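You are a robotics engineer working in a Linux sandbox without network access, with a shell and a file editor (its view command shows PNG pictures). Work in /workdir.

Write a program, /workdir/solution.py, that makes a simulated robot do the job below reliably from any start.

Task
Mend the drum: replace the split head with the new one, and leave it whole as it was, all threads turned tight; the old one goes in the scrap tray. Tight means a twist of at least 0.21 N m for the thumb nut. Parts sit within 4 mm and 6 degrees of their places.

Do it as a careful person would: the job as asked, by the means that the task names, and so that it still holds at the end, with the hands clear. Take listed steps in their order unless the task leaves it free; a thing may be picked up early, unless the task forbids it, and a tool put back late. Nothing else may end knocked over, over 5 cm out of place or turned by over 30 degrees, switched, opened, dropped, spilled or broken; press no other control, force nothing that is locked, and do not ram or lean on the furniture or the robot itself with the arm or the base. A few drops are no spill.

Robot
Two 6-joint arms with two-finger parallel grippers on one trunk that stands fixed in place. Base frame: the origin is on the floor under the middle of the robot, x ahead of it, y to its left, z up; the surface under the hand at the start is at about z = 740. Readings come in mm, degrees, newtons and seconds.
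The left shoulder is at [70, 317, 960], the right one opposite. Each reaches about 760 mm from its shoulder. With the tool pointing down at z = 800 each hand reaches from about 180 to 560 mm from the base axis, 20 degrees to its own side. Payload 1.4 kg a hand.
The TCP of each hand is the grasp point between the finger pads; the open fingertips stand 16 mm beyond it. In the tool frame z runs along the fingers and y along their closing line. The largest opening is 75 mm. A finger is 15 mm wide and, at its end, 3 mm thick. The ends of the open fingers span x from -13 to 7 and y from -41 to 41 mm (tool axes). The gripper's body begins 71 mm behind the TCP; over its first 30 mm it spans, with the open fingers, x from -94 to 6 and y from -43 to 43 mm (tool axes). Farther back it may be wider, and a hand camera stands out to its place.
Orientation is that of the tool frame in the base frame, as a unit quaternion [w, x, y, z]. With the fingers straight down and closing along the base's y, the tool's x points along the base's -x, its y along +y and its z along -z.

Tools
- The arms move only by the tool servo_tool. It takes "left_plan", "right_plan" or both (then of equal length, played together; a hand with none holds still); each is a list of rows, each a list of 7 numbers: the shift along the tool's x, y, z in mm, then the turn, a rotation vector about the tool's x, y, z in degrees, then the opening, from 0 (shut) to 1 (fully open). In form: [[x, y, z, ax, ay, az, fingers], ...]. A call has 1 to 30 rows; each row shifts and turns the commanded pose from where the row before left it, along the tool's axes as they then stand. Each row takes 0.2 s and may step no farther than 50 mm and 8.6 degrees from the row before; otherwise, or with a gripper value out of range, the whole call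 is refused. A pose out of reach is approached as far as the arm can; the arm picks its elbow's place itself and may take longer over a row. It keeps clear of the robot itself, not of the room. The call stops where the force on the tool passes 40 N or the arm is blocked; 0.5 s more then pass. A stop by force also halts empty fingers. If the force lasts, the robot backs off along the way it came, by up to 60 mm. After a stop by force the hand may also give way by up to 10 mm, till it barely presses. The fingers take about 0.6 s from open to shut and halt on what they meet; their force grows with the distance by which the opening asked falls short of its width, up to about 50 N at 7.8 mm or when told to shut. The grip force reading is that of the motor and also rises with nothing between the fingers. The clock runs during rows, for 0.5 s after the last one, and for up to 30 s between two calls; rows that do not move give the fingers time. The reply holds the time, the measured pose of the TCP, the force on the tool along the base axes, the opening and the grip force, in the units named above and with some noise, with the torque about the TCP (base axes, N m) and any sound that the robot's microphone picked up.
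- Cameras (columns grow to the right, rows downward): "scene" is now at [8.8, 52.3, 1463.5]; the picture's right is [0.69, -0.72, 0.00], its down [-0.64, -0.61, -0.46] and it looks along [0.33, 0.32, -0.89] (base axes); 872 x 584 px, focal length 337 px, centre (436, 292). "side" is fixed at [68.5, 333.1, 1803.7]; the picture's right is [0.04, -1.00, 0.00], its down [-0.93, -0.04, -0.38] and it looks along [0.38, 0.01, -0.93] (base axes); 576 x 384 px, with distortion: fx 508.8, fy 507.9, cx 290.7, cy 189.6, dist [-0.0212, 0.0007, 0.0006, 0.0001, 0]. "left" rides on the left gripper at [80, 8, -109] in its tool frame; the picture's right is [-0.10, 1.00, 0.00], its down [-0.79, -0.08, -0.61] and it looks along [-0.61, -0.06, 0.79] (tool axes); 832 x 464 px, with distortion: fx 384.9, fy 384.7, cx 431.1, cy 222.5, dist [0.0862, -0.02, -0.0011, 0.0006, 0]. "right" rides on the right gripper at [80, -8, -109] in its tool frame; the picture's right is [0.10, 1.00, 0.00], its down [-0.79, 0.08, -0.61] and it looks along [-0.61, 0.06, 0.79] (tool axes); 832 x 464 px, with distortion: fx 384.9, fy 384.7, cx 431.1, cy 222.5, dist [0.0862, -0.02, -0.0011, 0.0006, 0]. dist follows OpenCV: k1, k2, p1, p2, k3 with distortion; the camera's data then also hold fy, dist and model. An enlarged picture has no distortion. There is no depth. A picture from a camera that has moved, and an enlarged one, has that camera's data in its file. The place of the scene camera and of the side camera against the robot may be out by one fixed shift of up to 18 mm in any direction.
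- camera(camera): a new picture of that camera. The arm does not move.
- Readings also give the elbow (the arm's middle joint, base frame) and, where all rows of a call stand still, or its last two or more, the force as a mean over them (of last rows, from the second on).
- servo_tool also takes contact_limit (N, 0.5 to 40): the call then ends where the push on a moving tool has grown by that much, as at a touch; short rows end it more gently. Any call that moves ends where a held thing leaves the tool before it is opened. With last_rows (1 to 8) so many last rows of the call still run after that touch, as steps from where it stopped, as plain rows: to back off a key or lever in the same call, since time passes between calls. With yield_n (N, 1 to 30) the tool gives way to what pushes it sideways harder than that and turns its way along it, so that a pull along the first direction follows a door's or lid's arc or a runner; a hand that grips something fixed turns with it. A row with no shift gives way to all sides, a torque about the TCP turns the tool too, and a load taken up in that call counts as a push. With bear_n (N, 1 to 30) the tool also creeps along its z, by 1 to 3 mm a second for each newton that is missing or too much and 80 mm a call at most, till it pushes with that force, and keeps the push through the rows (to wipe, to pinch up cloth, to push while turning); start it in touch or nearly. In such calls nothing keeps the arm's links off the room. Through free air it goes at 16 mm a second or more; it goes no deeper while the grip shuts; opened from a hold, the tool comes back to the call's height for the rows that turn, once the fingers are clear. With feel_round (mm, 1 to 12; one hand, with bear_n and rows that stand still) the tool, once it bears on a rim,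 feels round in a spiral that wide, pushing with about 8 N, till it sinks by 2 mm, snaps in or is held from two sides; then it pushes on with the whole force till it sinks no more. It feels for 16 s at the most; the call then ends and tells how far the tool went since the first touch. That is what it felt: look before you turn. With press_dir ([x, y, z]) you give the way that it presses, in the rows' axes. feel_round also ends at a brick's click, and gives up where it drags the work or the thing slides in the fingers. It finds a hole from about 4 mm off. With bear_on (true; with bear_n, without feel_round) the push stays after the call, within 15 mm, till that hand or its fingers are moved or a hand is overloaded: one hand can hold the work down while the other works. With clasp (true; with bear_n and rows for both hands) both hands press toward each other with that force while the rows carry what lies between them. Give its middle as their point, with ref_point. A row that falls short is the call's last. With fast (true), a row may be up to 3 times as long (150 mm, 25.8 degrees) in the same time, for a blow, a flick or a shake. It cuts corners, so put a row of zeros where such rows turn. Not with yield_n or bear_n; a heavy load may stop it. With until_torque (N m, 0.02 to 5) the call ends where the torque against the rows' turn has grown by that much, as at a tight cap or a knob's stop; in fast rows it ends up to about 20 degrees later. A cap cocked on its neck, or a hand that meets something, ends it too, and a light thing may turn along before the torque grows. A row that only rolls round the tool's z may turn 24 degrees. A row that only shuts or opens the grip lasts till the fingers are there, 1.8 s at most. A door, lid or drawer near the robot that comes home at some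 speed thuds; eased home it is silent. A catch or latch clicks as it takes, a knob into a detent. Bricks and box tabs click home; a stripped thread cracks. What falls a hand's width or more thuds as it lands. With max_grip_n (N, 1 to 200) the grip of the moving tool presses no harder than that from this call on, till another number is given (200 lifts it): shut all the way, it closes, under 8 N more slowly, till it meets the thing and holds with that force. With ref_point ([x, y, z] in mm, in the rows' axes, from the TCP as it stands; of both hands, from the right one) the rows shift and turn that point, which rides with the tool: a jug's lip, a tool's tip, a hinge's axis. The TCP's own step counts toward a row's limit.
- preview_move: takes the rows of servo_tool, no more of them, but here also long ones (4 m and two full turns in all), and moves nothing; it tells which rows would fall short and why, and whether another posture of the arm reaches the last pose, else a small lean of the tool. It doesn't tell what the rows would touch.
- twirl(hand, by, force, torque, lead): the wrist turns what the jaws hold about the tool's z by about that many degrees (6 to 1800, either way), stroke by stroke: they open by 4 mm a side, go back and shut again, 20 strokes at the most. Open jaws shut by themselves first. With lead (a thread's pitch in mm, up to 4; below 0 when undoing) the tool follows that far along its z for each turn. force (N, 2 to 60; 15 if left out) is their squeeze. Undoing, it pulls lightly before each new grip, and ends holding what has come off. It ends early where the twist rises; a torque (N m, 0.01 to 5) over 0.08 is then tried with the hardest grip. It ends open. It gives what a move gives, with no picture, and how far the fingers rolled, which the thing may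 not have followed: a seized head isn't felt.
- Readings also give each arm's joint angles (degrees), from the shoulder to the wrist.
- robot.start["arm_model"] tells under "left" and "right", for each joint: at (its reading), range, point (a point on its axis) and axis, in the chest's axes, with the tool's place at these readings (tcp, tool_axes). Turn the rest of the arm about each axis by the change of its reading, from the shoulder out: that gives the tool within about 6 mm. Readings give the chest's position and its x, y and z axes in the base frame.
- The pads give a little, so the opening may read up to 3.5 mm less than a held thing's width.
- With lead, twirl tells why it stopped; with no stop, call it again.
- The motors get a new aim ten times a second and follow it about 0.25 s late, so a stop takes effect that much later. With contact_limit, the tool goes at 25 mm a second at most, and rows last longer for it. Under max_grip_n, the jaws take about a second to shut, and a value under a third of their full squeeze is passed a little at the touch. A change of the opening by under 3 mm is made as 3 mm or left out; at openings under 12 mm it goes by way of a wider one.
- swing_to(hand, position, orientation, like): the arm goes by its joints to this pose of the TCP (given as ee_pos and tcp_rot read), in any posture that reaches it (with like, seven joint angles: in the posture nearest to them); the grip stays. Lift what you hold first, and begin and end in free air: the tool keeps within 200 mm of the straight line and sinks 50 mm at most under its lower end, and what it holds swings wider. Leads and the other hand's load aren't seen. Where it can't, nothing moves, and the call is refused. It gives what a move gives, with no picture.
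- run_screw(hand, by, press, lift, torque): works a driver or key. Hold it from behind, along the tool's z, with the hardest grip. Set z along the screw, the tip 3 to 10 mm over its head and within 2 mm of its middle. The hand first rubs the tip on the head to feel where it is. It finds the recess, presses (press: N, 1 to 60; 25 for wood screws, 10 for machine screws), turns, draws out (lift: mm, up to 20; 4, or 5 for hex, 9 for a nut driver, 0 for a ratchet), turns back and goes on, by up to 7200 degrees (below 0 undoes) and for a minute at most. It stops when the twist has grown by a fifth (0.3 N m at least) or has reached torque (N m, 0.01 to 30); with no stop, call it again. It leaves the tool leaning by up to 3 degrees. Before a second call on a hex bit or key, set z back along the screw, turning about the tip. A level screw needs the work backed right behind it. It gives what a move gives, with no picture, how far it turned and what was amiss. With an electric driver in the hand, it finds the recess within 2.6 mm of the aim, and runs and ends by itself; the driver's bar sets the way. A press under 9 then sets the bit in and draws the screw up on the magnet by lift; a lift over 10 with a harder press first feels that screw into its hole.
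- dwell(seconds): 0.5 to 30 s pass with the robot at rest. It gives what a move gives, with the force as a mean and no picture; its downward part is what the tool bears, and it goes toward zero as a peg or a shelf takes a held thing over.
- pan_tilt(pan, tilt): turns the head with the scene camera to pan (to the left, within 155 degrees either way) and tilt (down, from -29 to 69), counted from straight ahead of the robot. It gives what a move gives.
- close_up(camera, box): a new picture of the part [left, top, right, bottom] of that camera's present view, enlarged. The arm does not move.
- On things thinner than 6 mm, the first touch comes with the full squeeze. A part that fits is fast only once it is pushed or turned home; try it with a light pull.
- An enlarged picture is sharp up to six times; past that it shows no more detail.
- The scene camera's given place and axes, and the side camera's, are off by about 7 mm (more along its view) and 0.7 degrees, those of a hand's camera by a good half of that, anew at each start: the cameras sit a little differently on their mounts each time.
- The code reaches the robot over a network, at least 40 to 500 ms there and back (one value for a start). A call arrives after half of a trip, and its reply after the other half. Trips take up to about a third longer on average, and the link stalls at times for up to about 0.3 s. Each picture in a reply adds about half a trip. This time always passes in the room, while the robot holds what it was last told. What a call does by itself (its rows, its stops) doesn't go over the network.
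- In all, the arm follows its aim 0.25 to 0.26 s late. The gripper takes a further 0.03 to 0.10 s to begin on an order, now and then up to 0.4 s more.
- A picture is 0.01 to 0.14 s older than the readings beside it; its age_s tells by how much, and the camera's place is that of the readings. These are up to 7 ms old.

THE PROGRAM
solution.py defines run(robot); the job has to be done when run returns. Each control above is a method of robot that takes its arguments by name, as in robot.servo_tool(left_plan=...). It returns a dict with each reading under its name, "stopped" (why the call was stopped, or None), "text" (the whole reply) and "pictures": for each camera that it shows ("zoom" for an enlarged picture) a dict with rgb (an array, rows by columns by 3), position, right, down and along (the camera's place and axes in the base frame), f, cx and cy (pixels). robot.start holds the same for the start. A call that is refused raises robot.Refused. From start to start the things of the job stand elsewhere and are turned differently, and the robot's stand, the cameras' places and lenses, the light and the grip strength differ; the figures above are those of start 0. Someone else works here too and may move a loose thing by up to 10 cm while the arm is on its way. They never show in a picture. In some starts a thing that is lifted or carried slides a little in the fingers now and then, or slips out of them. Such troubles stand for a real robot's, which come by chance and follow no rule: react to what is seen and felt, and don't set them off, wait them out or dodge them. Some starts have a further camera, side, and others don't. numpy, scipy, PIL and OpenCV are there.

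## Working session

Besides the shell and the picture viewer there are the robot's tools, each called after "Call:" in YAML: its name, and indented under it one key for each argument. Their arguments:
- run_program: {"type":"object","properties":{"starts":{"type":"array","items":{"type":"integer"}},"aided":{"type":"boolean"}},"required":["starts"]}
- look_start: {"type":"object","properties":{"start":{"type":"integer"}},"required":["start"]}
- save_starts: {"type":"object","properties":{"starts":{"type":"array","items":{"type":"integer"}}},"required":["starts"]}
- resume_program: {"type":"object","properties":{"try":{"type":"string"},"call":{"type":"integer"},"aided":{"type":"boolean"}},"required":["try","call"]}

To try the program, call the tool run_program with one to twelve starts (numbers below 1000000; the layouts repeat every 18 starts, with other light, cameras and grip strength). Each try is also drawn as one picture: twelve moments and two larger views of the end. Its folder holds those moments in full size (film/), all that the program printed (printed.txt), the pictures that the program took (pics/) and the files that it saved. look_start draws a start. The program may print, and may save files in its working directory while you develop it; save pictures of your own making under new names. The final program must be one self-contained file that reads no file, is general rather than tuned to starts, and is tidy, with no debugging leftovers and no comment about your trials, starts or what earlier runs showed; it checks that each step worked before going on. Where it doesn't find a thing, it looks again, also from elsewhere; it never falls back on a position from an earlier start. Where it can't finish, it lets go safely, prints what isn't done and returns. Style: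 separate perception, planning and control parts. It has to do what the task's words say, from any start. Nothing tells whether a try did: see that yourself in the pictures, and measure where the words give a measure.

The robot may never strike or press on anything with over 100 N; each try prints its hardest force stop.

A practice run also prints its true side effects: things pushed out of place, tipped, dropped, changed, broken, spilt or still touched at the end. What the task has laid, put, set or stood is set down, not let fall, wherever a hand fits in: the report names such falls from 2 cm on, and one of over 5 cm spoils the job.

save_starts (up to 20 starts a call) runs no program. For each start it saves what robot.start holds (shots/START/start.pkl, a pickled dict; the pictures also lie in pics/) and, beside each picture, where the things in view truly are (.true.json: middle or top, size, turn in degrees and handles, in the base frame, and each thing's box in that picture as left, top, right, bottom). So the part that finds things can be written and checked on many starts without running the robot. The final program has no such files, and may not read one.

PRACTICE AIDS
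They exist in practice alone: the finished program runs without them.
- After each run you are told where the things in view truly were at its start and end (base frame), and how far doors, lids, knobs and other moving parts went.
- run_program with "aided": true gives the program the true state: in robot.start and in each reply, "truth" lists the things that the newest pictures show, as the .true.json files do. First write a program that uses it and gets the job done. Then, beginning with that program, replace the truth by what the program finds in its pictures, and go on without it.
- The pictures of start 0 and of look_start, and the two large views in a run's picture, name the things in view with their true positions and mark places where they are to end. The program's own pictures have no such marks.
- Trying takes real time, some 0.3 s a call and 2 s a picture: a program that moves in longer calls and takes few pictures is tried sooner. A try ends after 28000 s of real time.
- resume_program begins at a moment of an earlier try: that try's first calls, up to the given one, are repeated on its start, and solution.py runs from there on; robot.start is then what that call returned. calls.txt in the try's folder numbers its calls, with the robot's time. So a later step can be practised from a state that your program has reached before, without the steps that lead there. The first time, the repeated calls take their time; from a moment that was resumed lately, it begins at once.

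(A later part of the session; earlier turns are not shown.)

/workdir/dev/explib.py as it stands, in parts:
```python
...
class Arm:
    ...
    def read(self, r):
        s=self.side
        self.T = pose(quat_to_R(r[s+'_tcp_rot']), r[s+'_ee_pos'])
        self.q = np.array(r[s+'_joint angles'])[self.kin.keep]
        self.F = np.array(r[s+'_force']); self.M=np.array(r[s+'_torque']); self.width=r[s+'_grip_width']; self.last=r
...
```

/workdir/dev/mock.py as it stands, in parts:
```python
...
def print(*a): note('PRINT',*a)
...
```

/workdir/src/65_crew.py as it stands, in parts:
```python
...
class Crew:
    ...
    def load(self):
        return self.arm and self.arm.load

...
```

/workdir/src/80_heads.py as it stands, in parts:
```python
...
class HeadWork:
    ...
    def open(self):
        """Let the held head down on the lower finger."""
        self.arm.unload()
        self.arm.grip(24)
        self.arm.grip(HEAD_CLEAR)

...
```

```bash
cd /workdir && sed -n 480,710p runs/020_start5/notes.txt | cut -c1-200 | grep -v "core\|route" | head -150
```

```text
CHECKPOINT 5 486 put the hoop back t 956.7 real 1391
  hoop take [(-2, 'l'), (-1, 'l'), (4, 'l'), (3, 'r'), (7, 'r')]
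 look hoop l 0.4 # 488 sup 0.54 n 299 sur 1 d [ 0.1 -0.3 -0.5  0. ] est [499.9 104.9] 19.5 true [490, 107, 752] -116 0
   settle miss [ 1.38  3.49 -0.38] lead [0 0 0]
 held hoop # 491 sup 0.47 n 173 moved [-2.6  0.  -0.5 -0.1 -0.4 -0.9] tilt 1.4 w 3.3 est [495.8 119.4 790.6] true [484, 120, 790] -113 1
 look drum s 0.4 # 492 sup 0.53 n 581 sur 1 d [ 0.3 -0.1 -0.4 -0. ] est [356.1 -76.3] 2.0 true [346, -73, 783] -133 0
 held hoop # 494 sup 0.49 n 174 moved [-0.1  0.  -0.2 -0.2 -0.1  0. ] tilt 0.4 w 3.3 est [353.9 -69.7 871.4] true [344, -65, 872] -132 0
 look drum s 0.4 # 495 sup 0.57 n 371 sur 1 d [ 0.1  0.1 -0.5 -0. ] est [356.1 -76.3] 2.0 true [346, -73, 783] -133 0
 sight hoop # 495 sup 0.66 n 284 moved [-0.1  1.7  0.3  0.2 -0.1  1.6] rel [ -2.4   8.2 119.7] yaw 0.8 tilt 0.4 true [344, -65, 872] -132 0 true [346, -73, 783] -133 0
 look drum s 0.4 # 497 sup 0.54 n 274 sur 2 d [ 0.2  0.  -0.8 -0. ] est [356.1 -76.2] 1.9 true [346, -73, 783] -133 0
 sight hoop # 497 sup 0.66 n 296 moved [-1.8 -1.6  0.2  0.2 -0.  -0.3] rel [-1.4 11.7 90.3] yaw -0.4 tilt 1.7 true [345, -61, 842] -133 2 true [346, -73, 783] -133 0
HOVER 0 [-1.09 11.04 87.75 -0.33 11.71 91.85 -1.02 12.41 92.75 -1.78 11.74 88.65]
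 look drum s 0.4 # 499 sup 0.57 n 368 sur 2 d [-0.2 -1.   0.1  0.8] est [356.1 -76.2] 1.9 true [346, -73, 783] -133 0
 sight hoop # 499 sup 0.66 n 286 moved [ 1.6  1.8  0.1 -0.1  0.2  0.3] rel [ -0.9   3.6 115.5] yaw -0.3 tilt 0.9 true [346, -69, 867] -133 1 true [346, -73, 783] -133 0
 look drum s 0.4 # 501 sup 0.60 n 231 sur 2 d [ 0.1  0.1 -0.6  0. ] est [356.2 -76.2] 1.9 true [346, -73, 783] -133 0
 sight hoop # 501 sup 0.66 n 284 moved [ 0.1 -0.4  0.4 -0.  -0.1 -0. ] rel [-2.6 -0.  93.1] yaw -0.4 tilt 1.1 true [344, -73, 845] -133 1 true [346, -73, 783] -133 0
HOVER 1 [-2.64 -0.58 91.35 -1.98  0.05 93.72 -2.61  0.68 94.83 -3.26  0.05 92.47]
 look drum s 0.4 # 503 sup 0.55 n 408 sur 2 d [ 0.1 -0.  -0.3 -0. ] est [356.2 -76.2] 1.9 true [346, -73, 783] -133 0
 sight hoop # 503 sup 0.65 n 294 moved [-2.9 -1.1 -0.2 -0.1  0.3 -0.4] rel [  3.7   3.5 116.6] yaw 0.5 tilt 0.9 true [350, -69, 868] -132 1 true [346, -73, 783] -133 0
 look drum s 0.4 # 505 sup 0.57 n 349 sur 2 d [-0.2 -1.   0.   0.9] est [356.2 -76.2] 1.9 true [346, -73, 783] -133 0
 sight hoop # 505 sup 0.67 n 294 moved [ 0.8 -0.5  0.4  0.1 -0.3  0.2] rel [ 5.8  3.8 92.8] yaw 0.8 tilt 1.1 true [352, -69, 844] -132 1 true [346, -73, 783] -133 0
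HOVER 2 [ 5.9   4.9  91.06  4.6   3.55 93.63  5.95  2.22 94.47  7.25  3.57 91.9 ]
 look drum s 0.4 # 507 sup 0.56 n 329 sur 0 d [ 0.   0.  -0.3  0. ] est [356.1 -76.2] 1.9 true [346, -73, 783] -133 0
 sight hoop # 507 sup 0.63 n 286 moved [ 1.4  2.4 -0.   0.   0.3  0.3] rel [ -2.   -0.5 117.3] yaw -0.9 tilt 1.1 true [345, -73, 868] -134 1 true [346, -73, 783] -133 0
 look drum s 0.4 # 509 sup 0.59 n 178 sur 3 d [-0.7 -1.3 -0.2  0.9] est [356.1 -76.2] 1.9 true [346, -73, 783] -133 0
 sight hoop # 509 sup 0.63 n 283 moved [ 0.9 -0.5  0.3  0.1 -0.1  0. ] rel [-5.8 -2.6 92. ] yaw -1.5 tilt 1.5 true [341, -76, 843] -134 1 true [346, -73, 783] -133 0
HOVER 3 [-5.92 -4.95 89.59 -3.29 -2.44 93.05 -5.8   0.14 94.45 -8.43 -2.37 91.  ]
 look drum s 0.4 # 511 sup 0.56 n 403 sur 2 d [ 0.3  0.  -0.3 -0. ] est [356.1 -76.2] 1.9 true [346, -73, 783] -133 0
 sight hoop # 511 sup 0.64 n 292 moved [-3.  -1.3 -0.5  0.   0.1 -0.3] rel [  4.2   2.7 116.7] yaw 0.9 tilt 0.7 true [351, -70, 868] -132 1 true [346, -73, 783] -133 0
 look drum s 0.4 # 513 sup 0.58 n 350 sur 2 d [-0.2 -0.9 -0.   0.9] est [356.2 -76.2] 1.9 true [346, -73, 783] -133 0
 sight hoop # 513 sup 0.66 n 293 moved [ 0.6 -0.4  0.3  0.  -0.2  0. ] rel [ 5.2  3.2 92.5] yaw 1.0 tilt 1.3 true [352, -70, 844] -132 1 true [346, -73, 783] -133 0
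HOVER 4 [ 5.24  4.78 90.54  3.51  2.97 93.44  5.31  1.2  94.5   7.05  3.01 91.6 ]
 look drum s 0.4 # 515 sup 0.57 n 317 sur 0 d [ 0.1  0.1 -0.3  0. ] est [356.2 -76.2] 1.9 true [346, -73, 783] -133 0
 sight hoop # 515 sup 0.64 n 283 moved [ 1.3  2.2 -0.2  0.   0.3  0.3] rel [ -2.8   0.  117.3] yaw -0.6 tilt 1.1 true [344, -73, 868] -134 1 true [346, -73, 783] -133 0
 look drum s 0.4 # 517 sup 0.62 n 204 sur 2 d [-0.6 -1.1  0.1  0.8] est [356.2 -76.2] 1.9 true [346, -73, 783] -133 0
 sight hoop # 517 sup 0.66 n 282 moved [ 0.8 -0.4  0.4 -0.1 -0.3 -0. ] rel [-3.4 -2.5 93. ] yaw -0.4 tilt 1.1 true [343, -76, 844] -133 1 true [346, -73, 783] -133 0
HOVER 5 [-3.47 -3.16 91.23 -2.67 -2.4  93.85 -3.43 -1.62 94.83 -4.24 -2.39 92.21]
 look drum s 0.4 # 519 sup 0.55 n 396 sur 2 d [ 0.2  0.  -0.3 -0. ] est [356.2 -76.2] 1.9 true [346, -73, 783] -133 0
 sight hoop # 519 sup 0.63 n 292 moved [-2.8 -1.3 -0.2 -0.2  0.3 -0.4] rel [  2.9   2.  116.6] yaw 0.5 tilt 0.9 true [350, -71, 867] -132 1 true [346, -73, 783] -133 0
 look drum s 0.4 # 521 sup 0.57 n 334 sur 2 d [-0.1 -0.9  0.   0.9] est [356.2 -76.2] 1.9 true [346, -73, 783] -133 0
 sight hoop # 521 sup 0.67 n 293 moved [ 0.5 -0.4  0.2  0.1 -0.2  0.2] rel [ 4.8  3.3 91.8] yaw 0.9 tilt 1.2 true [351, -70, 843] -132 1 true [346, -73, 783] -133 0
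HOVER 6 [ 4.85  4.77 89.99  3.28  3.13 92.86  4.91  1.54 93.66  6.48  3.17 90.79]
 look drum s 0.4 # 523 sup 0.56 n 321 sur 0 d [-0.   0.1 -0.3  0. ] est [356.2 -76.2] 1.9 true [346, -73, 783] -133 0
 sight hoop # 523 sup 0.64 n 284 moved [1.4 2.  0.  0.  0.1 0.3] rel [ -1.5  -1.3 116.5] yaw -0.7 tilt 0.9 true [345, -74, 867] -134 0 true [346, -73, 783] -133 0
 look drum s 0.4 # 525 sup 0.60 n 191 sur 2 d [-0.8 -1.2 -0.   0.9] est [356.2 -76.2] 1.9 true [346, -73, 783] -133 0
 sight hoop # 525 sup 0.64 n 283 moved [ 0.8 -0.1  0.2  0.  -0.1 -0. ] rel [-5.  -2.3 93. ] yaw -1.3 tilt 1.2 true [342, -75, 844] -134 1 true [346, -73, 783] -133 0
HOVER 7 [-5.1  -4.29 91.   -2.87 -2.14 93.75 -5.01  0.06 94.9  -7.25 -2.09 92.15]
 look drum s 0.4 # 527 sup 0.54 n 397 sur 2 d [ 0.3 -0.  -0.3 -0. ] est [356.1 -76.2] 1.9 true [346, -73, 783] -133 0
 sight hoop # 527 sup 0.64 n 295 moved [-2.9 -1.7 -0.6  0.   0.1 -0.3] rel [  3.2   1.8 115. ] yaw 0.8 tilt 1.2 true [350, -71, 866] -132 1 true [346, -73, 783] -133 0
 look drum s 0.4 # 529 sup 0.58 n 325 sur 2 d [-0.1 -1.   0.   0.9] est [356.2 -76.2] 1.9 true [346, -73, 783] -133 0
 sight hoop # 529 sup 0.65 n 295 moved [ 0.8 -0.4  0.2 -0.  -0.1  0. ] rel [ 4.5  2.8 91.5] yaw 1.2 tilt 1.4 true [351, -70, 843] -132 1 true [346, -73, 783] -133 0
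HOVER 8 [ 4.51  4.73 89.26  2.49  2.61 92.48  4.6   0.55 93.65  6.62  2.67 90.44]
 look drum s 0.4 # 531 sup 0.57 n 327 sur 0 d [ 0.1  0.  -0.2 -0. ] est [356.2 -76.2] 1.9 true [346, -73, 783] -133 0
 sight hoop # 531 sup 0.63 n 284 moved [ 1.6  2.1  0.1 -0.   0.2  0.3] rel [ -1.4  -0.9 118.2] yaw -0.6 tilt 0.9 true [345, -74, 869] -134 1 true [346, -73, 783] -133 0
 look drum s 0.4 # 533 sup 0.62 n 210 sur 2 d [-0.7 -1.1  0.1  0.8] est [356.2 -76.2] 1.9 true [346, -73, 783] -133 0
 sight hoop # 533 sup 0.64 n 282 moved [ 0.3 -0.3  0.2 -0.  -0.2  0.1] rel [-3.3 -2.8 93.1] yaw -0.5 tilt 1.2 true [343, -76, 844] -133 1 true [346, -73, 783] -133 0
HOVER 9 [-3.44 -3.53 91.06 -2.59 -2.73 93.79 -3.39 -1.91 95.11 -4.24 -2.71 92.38]
 look drum s 0.4 # 535 sup 0.55 n 395 sur 2 d [ 0.3  0.  -0.4 -0. ] est [356.1 -76.2] 1.9 true [346, -73, 783] -133 0
 sight hoop # 535 sup 0.64 n 294 moved [-2.5 -1.2 -0.2 -0.   0.1 -0.5] rel [  1.3   1.3 115.5] yaw -0.6 tilt 1.0 true [348, -72, 866] -133 1 true [346, -73, 783] -133 0
 look drum s 0.4 # 537 sup 0.58 n 322 sur 2 d [-0.3 -0.9  0.   0.8] est [356.2 -76.2] 1.9 true [346, -73, 783] -133 0
 sight hoop # 537 sup 0.65 n 295 moved [ 0.2 -0.5  0.1 -0.  -0.1  0.1] rel [ 3.6  2.6 92.2] yaw 0.6 tilt 1.3 true [350, -71, 843] -132 1 true [346, -73, 783] -133 0
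HOVER 10 [ 3.69  3.46 90.06  2.72  2.43 93.1   3.75  1.42 94.34  4.71  2.45 91.31]
 look drum s 0.4 # 539 sup 0.55 n 312 sur 0 d [ 0.   0.1 -0.3  0. ] est [356.1 -76.2] 1.9 true [346, -73, 783] -133 0
 sight hoop # 539 sup 0.63 n 283 moved [1.9 2.3 0.  0.  0.2 0.4] rel [ -2.5  -1.5 116.9] yaw -0.9 tilt 1.1 true [344, -75, 867] -134 1 true [346, -73, 783] -133 0
 look drum s 0.4 # 541 sup 0.60 n 193 sur 2 d [-0.8 -1.3 -0.   0.9] est [356.1 -76.2] 1.9 true [346, -73, 783] -133 0
 sight hoop # 541 sup 0.62 n 285 moved [ 0.4 -0.4  0.2  0.1 -0.1  0. ] rel [-5.2 -3.  92.8] yaw -1.3 tilt 1.3 true [342, -76, 844] -134 1 true [346, -73, 783] -133 0
HOVER 11 [-5.37 -5.16 90.59 -2.97 -2.86 93.41 -5.26 -0.5  95.01 -7.66 -2.8  92.19]
MISHAP # 542 put_on < fit_hoop | the hoop does not go over the rods
 look drum s 0.4 # 545 sup 0.55 n 482 sur 1 d [ 0.3 -0.  -0.1 -0. ] est [356.1 -76.2] 1.9 true [346, -73, 783] -133 0
 look drum s 0.4 # 546 sup 0.55 n 482 sur 1 d [ 0.2  0.  -0.1  0. ] est [356.2 -76.3] 1.9 true [346, -73, 783] -133 0
 held hoop # 548 sup 0.45 n 172 moved [ 1.1 -0.1  0.3  0.1  0.9  0.1] tilt 2.1 w 3.3 est [353.2 -69.3 859.6] true [344, -65, 859] -134 1
 look drum s 0.4 # 549 sup 0.59 n 323 sur 1 d [-0.   0.1 -0.5 -0. ] est [356.2 -76.3] 1.9 true [346, -73, 783] -133 0
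 sight hoop # 549 sup 0.67 n 288 moved [ 1.   0.7  0.2  0.5 -0.6  0.1] rel [ -2.4   7.6 107.8] yaw -0.7 tilt 1.6 true [344, -65, 859] -134 1 true [346, -73, 783] -133 0
 look drum s 0.4 # 551 sup 0.60 n 224 sur 1 d [ 0.   0.  -0.6 -0. ] est [356.1 -76.2] 1.9 true [346, -73, 783] -133 0
 sight hoop # 551 sup 0.66 n 284 moved [0.1 0.2 0.  0.  0.  0. ] rel [-2.9  6.8 92.4] yaw -0.7 tilt 1.1 true [344, -66, 843] -134 1 true [346, -73, 783] -133 0
HOVER 0 [-2.68  5.73 90.68 -1.47  6.89 93.24 -2.64  8.08 94.06 -3.85  6.91 91.51]
 look drum s 0.4 # 553 sup 0.57 n 358 sur 0 d [ 0.2  0.  -0.3  0. ] est [356.1 -76.2] 1.8 true [346, -73, 783] -133 0
 sight hoop # 553 sup 0.67 n 282 moved [-0.3  0.3 -0.1  0.   0.1  0. ] rel [ -0.5   3.6 114.5] yaw -0.3 tilt 0.9 true [346, -69, 865] -133 0 true [346, -73, 783] -133 0
 look drum s 0.4 # 555 sup 0.63 n 245 sur 1 d [-0.   0.  -0.4 -0. ] est [356.2 -76.2] 1.8 true [346, -73, 783] -133 0
 sight hoop # 555 sup 0.66 n 281 moved [ 0.2 -0.4  0.2  0.  -0.1  0. ] rel [-1.   2.3 92.7] yaw -0.4 tilt 0.8 true [346, -71, 844] -133 0 true [346, -73, 783] -133 0
HOVER 1 [-0.97  1.69 91.39 -0.26  2.37 93.37 -0.95  3.07 93.98 -1.66  2.38 92.  ]
 look drum s 0.4 # 557 sup 0.55 n 355 sur 0 d [ 0.1  0.  -0.4  0. ] est [356.1 -76.2] 1.8 true [346, -73, 783] -133 0
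 sight hoop # 557 sup 0.65 n 283 moved [-0.6  0.4 -0.3 -0.   0.2 -0.2] rel [ -0.9   1.9 116.5] yaw -0.1 tilt 0.9 true [346, -71, 867] -133 0 true [346, -73, 783] -133 0
 look drum s 0.4 # 559 sup 0.58 n 255 sur 2 d [-0.1 -0.1 -0.1  0.4] est [356.2 -76.2] 1.8 true [346, -73, 783] -133 0
 sight hoop # 559 sup 0.65 n 281 moved [ 0.8 -0.3  0.3 -0.1 -0.2  0.2] rel [ 0.3  0.8 92.7] yaw 0.0 tilt 1.1 true [347, -72, 844] -133 1 true [346, -73, 783] -133 0
HOVER 2 [ 0.32  0.85 91.03  0.28  0.78 93.49  0.35  0.73 94.28  0.38  0.79 91.81]
 look drum s 0.4 # 562 sup 0.56 n 192 sur 2 d [ 0.9  0.6  0.3 -1.3] est [356.1 -76.2] 1.8 true [346, -73, 783] -133 0
 sight hoop # 562 sup 0.59 n 281 moved [-0.6  0.1 -0.2  0.   0.1 -0.1] rel [ 0.7 -1.5 71.7] yaw 0.8 tilt 0.6 true [348, -74, 822] -133 1 true [346, -73, 783] -133 0
DOWN 2 [ 0.71 -0.2  70.99 -0.63 -1.56 70.87  0.73 -2.89 72.37  2.08 -1.53 72.49] [ 3.3 -2.  -0.4]
 look drum s 0.4 # 566 sup 0.47 n 916 sur 1 d [-0.4  0.4  0.5  0.2] est [356.4 -75.8] 1.0 
 fitted hoop 566 sup 0.51 n 576 [-0.42  0.92  0.81  0.12  0.15  0.23]
CHECKPOINT 6 566 put the thumb nuts back t 1075.9 real 1626
PICK second nut left -35 16 32.7 tilt 0
 look second nut l 0.4 # 568 sup 0.59 n 110 sur 3 d [-1.9 -0.1 -0.4 -0.1] est [341.6  99.5] 32.8 true [331, 102, 758] 137 0
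   settle miss [-0.57  0.24 -2.51] lead [0 0 0]
 held second nut # 572 sup 0.78 n 89 moved [-0.3  0.1 -0.1 -1.1  0.1  0. ] tilt 1.4 w 27.9 est [347.9 103.3 803.9] true [336, 105, 804] 136 1
 look drum l 0.4 # 574 sup 0.54 n 643 sur 3 d [ 0.6 -1.3 -0.7  0.4] est [356.2 -76. ] 1.0 true [346, -73, 783] -133 0
 look drum l 0.4 # 576 sup 0.53 n 639 sur 2 d [ 0.5 -0.1 -0.4  0.4] est [356.3 -76.5] 1.1 true [346, -73, 783] -133 0
 held second nut # 577 sup 0.73 n 89 moved [ 0.  -0.  -0.  -0.2 -0.1  0. ] tilt 0.9 w 27.9 est [356.5  23.7 871.4] true [346, 27, 871] 119 1
   tip 577 sup 0.58 n 106 [-0.92 -0.26 -0.02]
INSERT 0 [0. 0. 0.] landing [ 0.05  0.39 -5.08] miss [ 0.04 -0.05 -7.99] F [ 1.2 -0.8  4.9]
 held second nut # 580 sup 0.66 n 92 moved [ 0.1  0.  -0.3 -0.5  0.9  0. ] tilt 0.6 w 27.9 est [353.4  23.1 836.9] true [343, 26, 837] 119 0
NUT 1 left 0 -148 62 t 1103.2
 look drum l 0.4 # 584 sup 0.47 n 702 sur 0 d [-0.5  1.4 -0.2  0.2] est [356.5 -76.5] 1.2 true [346, -73, 783] -133 0
 look drum l 0.4 # 586 sup 0.49 n 742 sur 3 d [1.4 2.7 0.  0.5] est [356.3 -76.1] 1.4 true [346, -73, 783] -133 0
 look drum l 0.4 # 588 sup 0.46 n 344 sur 5 d [ 3.   0.7 -0.5  0.9] est [356.7 -74.8] 1.7 true [346, -73, 783] -133 0
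   settle miss [-8.44 -3.34  0.85] lead [0. 0. 0.]
   settle miss [ 2.12 -2.52 -9.1 ] lead [ 4.22  1.67 -0.42]
   settle miss [-3.64  0.22  3.52] lead [3.16 2.93 4.13]
   stroke -210.8 -> 5.91  homing [0.54 1.56] end miss [-1.7  -2.95  0.22] w 27.9 Mz 0.07 F [ 4.2 -3.8 -3.8]
 look drum l 0.4 # 594 sup 0.49 n 347 sur 5 d [2.1 3.8 0.7 1.7] est [357.6 -74.8] 1.7 true [347, -70, 783] -131 0
   settle miss [2.64 2.51 2.29] lead [4.98 2.82 2.37]
   stroke -210.7 -> 5.33  homing [0.85 0.94] end miss [-3.02 -0.66  1.37] w 27.9 Mz 0.1 F [ 0.5 -1.2 -3.4]
 look drum l 0.4 # 598 sup 0.47 n 353 sur 5 d [ 2.9  1.3 -0.8  1.7] est [357.7 -72.4] 3.1 true [347, -70, 783] -131 0
   settle miss [2.22 0.86 1.12] lead [3.66 1.57 1.22]
   stroke -210.7 -> 4.74  homing [0.71 0.73] end miss [-2.38 -0.43 -1.04] w 27.9 Mz 0.09 F [ 6.2 -7.6 -3.6]
 look drum l 0.4 # 602 sup 0.47 n 352 sur 3 d [ 1.8  0.7 -0.7  1.1] est [359.2 -71.8] 3.9 true [347, -70, 783] -131 0
   settle miss [2.05 1.01 0.61] lead [2.55 1.14 0.66]
   stroke -210.7 -> 4.16  homing [0.59 0.65] end miss [-3.   -1.15 -1.28] w 27.9 Mz 0.04 F [ 3.  -4.3 -4.5]
 look drum l 0.4 # 606 sup 0.47 n 355 sur 3 d [ 1.9  1.2 -0.5  1.7] est [359.9 -71.7] 4.1 true [348, -69, 783] -130 0
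   settle miss [ 0.77  0.61 -0.88] lead [1.52 0.63 0.36]
   stroke -210.8 -> 3.57  homing [0.75 0.62] end miss [-2.98 -1.6  -0.98] w 27.9 Mz 0.08 F [ 5.3 -6.9 -3.2]
 look drum l 0.4 # 610 sup 0.47 n 356 sur 4 d [ 2.5  1.9 -0.2  2.2] est [360.3 -71. ] 4.8 true [348, -67, 783] -129 0
   settle miss [-0.27  0.81  0.19] lead [1.14 0.33 0.8 ]
   stroke -210.5 -> 2.99  homing [1.09 0.51] end miss [-2.3  -1.04 -1.12] w 27.9 Mz 0.06 F [ 3.6 -4.2 -3.5]
 look drum l 0.4 # 614 sup 0.47 n 352 sur 2 d [ 2.1  1.4 -0.2  1.5] est [360.9 -69.6] 6.0 true [349, -66, 783] -129 0
   settle miss [ 0.19 -0.7   1.32] lead [ 1.27 -0.08  0.7 ]
   stroke -210.7 -> 2.40  homing [1.28 0.38] end miss [-2.52 -0.13 -1.28] w 27.9 Mz 0.1 F [ 6.2 -7.3 -3.7]
 look drum l 0.4 # 618 sup 0.47 n 357 sur 3 d [ 1.6  0.5 -0.5  1.4] est [361.1 -68.5] 6.5 true [349, -66, 783] -128 0
   settle miss [ 0.43  0.23 -0.97] lead [1.18 0.28 0.04]
   stroke -210.8 -> 1.82  homing [1.37 0.39] end miss [-2.88 -0.87 -0.93] w 27.9 Mz 0.08 F [ 4.3 -6.8 -0.8]
 look drum l 0.4 # 622 sup 0.47 n 359 sur 3 d [ 2.2  1.2 -0.2  1.7] est [361.8 -68.4] 6.9 true [349, -65, 783] -128 0
   settle miss [ 0.    0.46 -0.05] lead [0.96 0.16 0.53]
   stroke -210.6 -> 1.23  homing [1.61 0.3 ] end miss [-2.22 -1.19 -1.16] w 27.9 Mz 0.0 F [ 2.9 -3.6 -2.7]
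 look drum l 0.4 # 626 sup 0.49 n 366 sur 3 d [ 2.3  1.6 -0.1  1.7] est [362.5 -67.6] 7.7 true [350, -64, 783] -127 0
   settle miss [-6.62 -2.81  1.21] lead [ 0.96 -0.07  0.55]
   settle miss [ 3.38 -1.29 -6.27] lead [ 4.27  1.33 -0.05]
   settle miss [-3.28  0.09  4.23] lead [2.58 1.98 3.08]
   stroke -101.9 -> 0.95  homing [1.82 0.07] end miss [ 0.87 -0.32  0.86] w 27.9 Mz 0.06 F [-5.8  2.7 -0.2]
 look drum l 0.4 # 632 sup 0.48 n 744 sur 4 d [-1.3  0.3  1.2 -0.3] est [363.1 -66.2] 8.4 true [350, -64, 783] -127 0
PICK third nut left -116 16 32.7 tilt 0
 look third nut l 0.4 # 634 sup 0.53 n 46 sur 5 d [-1.9  1.6  0.7 -0.2] est [ 247.7 -129.8] 112.6 true [238, -126, 758] 129 0
   # 635 servo_tool ["left hand out of reach, approached as far as the arm can: row 3 (row 3: the arm would meet the robot's body; short by 3.0 mm and 0.0 degrees)"]
MISHAP # 635 _send < play < glide < settle < pick_up < fetch < fit_nuts | out of reach
 look drum s 0.4 # 641 sup 0.44 n 958 sur 4 d [-0.2 -0.4 -1.3  0.2] est [361.5 -65.6] 8.2 
 look tray s 0.4 # 643 sup 0.56 n 281 sur 2 d [-0.2  0.2 -0.5 -0. ] est [ 301.2 -354.3] 57.1 true [295, -348, 755] -123 0
 look first nut s 0.4 # 645 sup 0.77 n 106 sur 0 d [ 0.1 -0.   0.1  0. ] est [ 532.4 -140.6] 23.9 true [524, -137, 758] -138 0
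 look fourth nut s 0.4 # 646 sup 0.76 n 101 sur 0 d [-0.  -0.1 -0.1 -0. ] est [ 452.8 -205.7] -116.4 true [444, -203, 758] 171 0
 look third nut s 0.4 # 648 sup 0.77 n 73 sur 0 d [ 0.3 -0.2 -0.   0. ] est [ 247.6 -130.4] 112.6 true [238, -126, 758] 129 0
 look old head s 0.4 # 650 sup 0.60 n 361 sur 2 d [-0.1  0.2  0.6 -0. ] est [ 310.9 -380.6] 0.0 true [303, -377, 752] -121 0
```

```bash
cd /workdir && cat dev/off.py dev/calls.py; cat > /tmp/fr.py <<'E'
import sys,glob,pickle
exec(open('/workdir/dev/off.py').read())
def ck(path):
    class U(pickle.Unpickler):
        def persistent_load(self,i): return None if i=='robot' else globals()[i[2:]]
    return U(open(path,'rb')).load()
np.set_printoptions(precision=2,suppress=True,linewidth=200)
for r in ['020_start1','020_start2','020_start4','020_start5']:
    for k in (2,4,5,6,7,8):
        try: n,crew,_,_=ck(f'/workdir/runs/{r}/ck_{k}.pkl')
        except FileNotFoundError: continue
        print(r,k,n,*[f"{s[0]} fr {a.friction} sag {a.sag}" for s,a in crew.arms.items()])
E
python3 /tmp/fr.py
```

```text
import pickle,sys,glob,time,os
def note(*a): pass
exec(''.join(open(f).read() for f in sorted(glob.glob('/workdir/src/*.py'))))
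np.set_printoptions(precision=1, suppress=True, linewidth=220)
START=pickle.load(open('/workdir/shots/0/start.pkl','rb'))
def maps():
    if os.path.exists('/workdir/dev/maps.pkl'): return pickle.load(open('/workdir/dev/maps.pkl','rb'))
    out={}
    for f in sorted(glob.glob('/workdir/runs/01[34]_start*/scene.pkl')):
        data,t=pickle.load(open(f,'rb'))[0]; t=t['things'] if isinstance(t,dict) else t
        pic=head_picture(data); D=find_drum(pic,pic.pose); col=Colours(pic,pic.pose,D); H=find_new_head(pic,pic.pose,col,D); Tr=find_tray(pic,pic.pose,col)
        if H is None: H=upright(686,167,771); continue
        rt=[(D,118,105),(H,100,47)]; w,l=map_table(pic,pic.pose,col,rt); b=table_outline(w)
        for d2,_ in pickle.load(open(f,'rb'))[1:]:
            p2=head_picture(d2); w|=b&map_table(p2,p2.pose,Colours(p2,p2.pose,D),rt)[0]
        c=[x for x in t if x['name']=='drum hoop'][0]['centre']
        out[int(f.split('start')[1].split('/')[0])%18]=(D,H,Tr,w,l,np.r_[np.array(c[:2])-D[:2,3],0])
    pickle.dump(out,open('/workdir/dev/maps.pkl','wb')); return out
import pickle,sys,numpy as np
np.set_printoptions(precision=1,suppress=True,linewidth=200)
L=pickle.load(open(sys.argv[1]+'/log.pkl','rb'))
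for i in range(int(sys.argv[2]),int(sys.argv[3])+1):
    n,kw,r=L[i]
    if n!='servo_tool': print(i,n,{k:v for k,v in kw.items()}); continue
    s='left' if 'left_plan' in kw else 'right'; rows=np.array(kw[s+'_plan'])
    print(i,s,len(rows),'open %.1f'%(rows[-1,6]*75),{k:v for k,v in kw.items() if 'plan' not in k},'t',r['t'],'pos',r[s+'_ee_pos'],'F',r[s+'_force'],'M',r[s+'_torque'],'w',r[s+'_grip_width'],'gf',r[s+'_grip_force'],[l for l in r['text'].split('\n') if not l.startswith(('left','right','t:','chest','head pan'))])
    if len(sys.argv)>4: print(rows)
020_start1 2 361 l fr [0.11 0.83 0.49 0.31 0.45 0.41] sag [ 0.1   0.29 -0.65  0.43 -0.05  0.15] r fr [0.16 0.69 0.6  0.34 0.29 0.37] sag [ 0.08 -0.06 -0.08  0.07  0.03 -0.04]
020_start1 4 394 l fr [0.07 0.89 0.45 0.22 0.48 0.23] sag [ 0.08  0.34 -1.23  0.79 -0.09  0.08] r fr [0.18 0.62 0.51 0.26 0.27 0.34] sag [ 0.07  0.01 -0.17  0.15  0.01 -0.07]
020_start1 5 425 l fr [0.07 0.69 0.37 0.21 0.58 0.13] sag [ 0.07  0.2  -1.52  1.11 -0.12 -0.  ] r fr [0.18 0.62 0.51 0.26 0.27 0.34] sag [ 0.07  0.01 -0.17  0.15  0.01 -0.07]
020_start1 6 452 l fr [0.07 0.68 0.48 0.21 0.53 0.14] sag [ 0.06  0.57 -1.77  1.2  -0.05 -0.02] r fr [0.18 0.62 0.51 0.26 0.27 0.34] sag [ 0.07  0.01 -0.17  0.15  0.01 -0.07]
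020_start1 7 772 l fr [0.07 0.53 1.   0.46 0.54 0.68] sag [ 0.57  0.77 -1.69  0.75 -0.18  0.52] r fr [0.18 0.69 0.43 0.23 0.25 0.37] sag [ 0.13 -0.06 -0.43  0.36  0.09 -0.02]
020_start1 8 901 l fr [0.19 0.58 1.1  0.54 0.47 0.75] sag [ 0.49  0.82 -1.61  0.68 -0.11  0.6 ] r fr [0.28 0.77 0.52 0.26 0.24 0.49] sag [ 0.02 -0.14 -0.33  0.32  0.1  -0.07]
020_start2 2 403 l fr [0.39 0.46 0.21 0.36 0.34 0.19] sag [ 0.19 -0.65  0.84 -0.59 -0.    0.32] r fr [0.19 0.89 0.69 0.55 0.32 0.38] sag [ 0.06 -0.11  0.11 -0.33  0.01 -0.06]
020_start2 4 439 l fr [0.46 0.37 0.21 0.21 0.15 0.13] sag [ 0.34 -0.74  0.95 -0.45 -0.17  0.4 ] r fr [0.22 0.79 0.56 0.66 0.41 0.43] sag [-0.06 -0.03 -0.02 -0.48  0.01 -0.18]
020_start2 5 470 l fr [0.52 0.36 0.49 0.31 0.12 0.29] sag [ 0.55 -0.5   0.71 -0.17 -0.3   0.73] r fr [0.22 0.79 0.56 0.66 0.41 0.43] sag [-0.06 -0.03 -0.02 -0.48  0.01 -0.18]
020_start2 6 532 l fr [0.71 0.31 0.34 0.45 0.13 0.39] sag [ 0.55 -0.74  0.9  -0.25 -0.43  0.63] r fr [0.22 0.79 0.56 0.66 0.41 0.43] sag [-0.06 -0.03 -0.02 -0.48  0.01 -0.18]
020_start2 7 1036 l fr [0.75 0.25 0.21 0.43 0.44 0.47] sag [ 0.86 -1.37  1.87 -1.1  -0.36  0.54] r fr [0.13 0.79 0.36 0.41 0.52 0.4 ] sag [-0.15 -0.02 -0.01 -0.37  0.1  -0.33]
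020_start2 8 1228 l fr [0.66 0.81 0.3  0.26 0.1  0.28] sag [ 0.52 -1.27  1.65 -0.76 -0.09  0.45] r fr [0.46 0.68 0.37 0.2  0.76 0.48] sag [-0.41 -0.32 -0.2  -0.05  0.3  -0.07]
020_start4 2 349 l fr [0.29 0.93 0.71 0.49 0.34 0.41] sag [-0.07 -0.11  0.11 -0.14  0.01 -0.14] r fr [0.3  0.54 0.27 0.41 0.33 0.15] sag [-0.07 -0.25  0.23 -0.17 -0.01 -0.09]
020_start4 4 385 l fr [0.46 0.93 0.73 0.76 0.4  0.3 ] sag [ 0.13 -0.45  0.49 -0.42 -0.16 -0.21] r fr [0.31 0.58 0.36 0.47 0.35 0.2 ] sag [-0.15 -0.21  0.23 -0.1  -0.04 -0.17]
020_start4 5 416 l fr [0.52 0.94 0.68 0.87 0.34 0.1 ] sag [ 0.21 -0.72  0.99 -0.69 -0.09 -0.18] r fr [0.31 0.58 0.36 0.47 0.35 0.2 ] sag [-0.15 -0.21  0.23 -0.1  -0.04 -0.17]
020_start4 6 446 l fr [0.52 0.94 0.68 0.87 0.34 0.1 ] sag [ 0.21 -0.72  0.99 -0.69 -0.09 -0.18] r fr [0.31 0.66 0.27 0.52 0.39 0.27] sag [-0.13 -0.26  0.11 -0.12 -0.04 -0.18]
020_start4 7 733 l fr [0.55 1.23 0.34 0.53 0.3  0.19] sag [-0.01 -0.33  0.81 -0.56  0.29 -0.5 ] r fr [0.15 0.83 0.44 0.5  0.35 0.17] sag [ 0.04  0.11 -0.01 -0.28 -0.03 -0.08]
020_start4 8 894 l fr [0.28 1.07 0.43 0.55 0.13 0.22] sag [-0.1  -0.25  0.72 -0.59  0.27 -0.42] r fr [0.2  0.89 0.53 0.4  0.2  0.11] sag [-0.09 -0.02  0.08 -0.21 -0.06 -0.14]
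020_start5 2 322 l fr [0.29 0.75 0.67 0.42 0.32 0.49] sag [ 0.07 -0.18 -0.32  0.34  0.03 -0.07] r fr [0.14 0.66 0.63 0.5  0.32 0.29] sag [ 0.03  0.25 -0.6   0.32  0.03 -0.09]
020_start5 4 454 l fr [0.75 1.41 0.9  0.47 0.11 0.69] sag [ 0.12 -0.65  0.8  -1.18  0.55  0.45] r fr [0.14 0.66 0.63 0.5  0.32 0.29] sag [ 0.03  0.25 -0.6   0.32  0.03 -0.09]
020_start5 5 486 l fr [0.74 1.43 0.76 0.5  0.1  0.45] sag [ 0.07 -0.98  1.14 -1.15  0.6   0.57] r fr [0.14 0.66 0.63 0.5  0.32 0.29] sag [ 0.03  0.25 -0.6   0.32  0.03 -0.09]
020_start5 6 566 l fr [0.75 1.37 0.57 0.74 0.2  0.81] sag [-0.1  -0.99  1.17 -1.5   0.78  0.21] r fr [0.14 0.66 0.63 0.5  0.32 0.29] sag [ 0.03  0.25 -0.6   0.32  0.03 -0.09]
```

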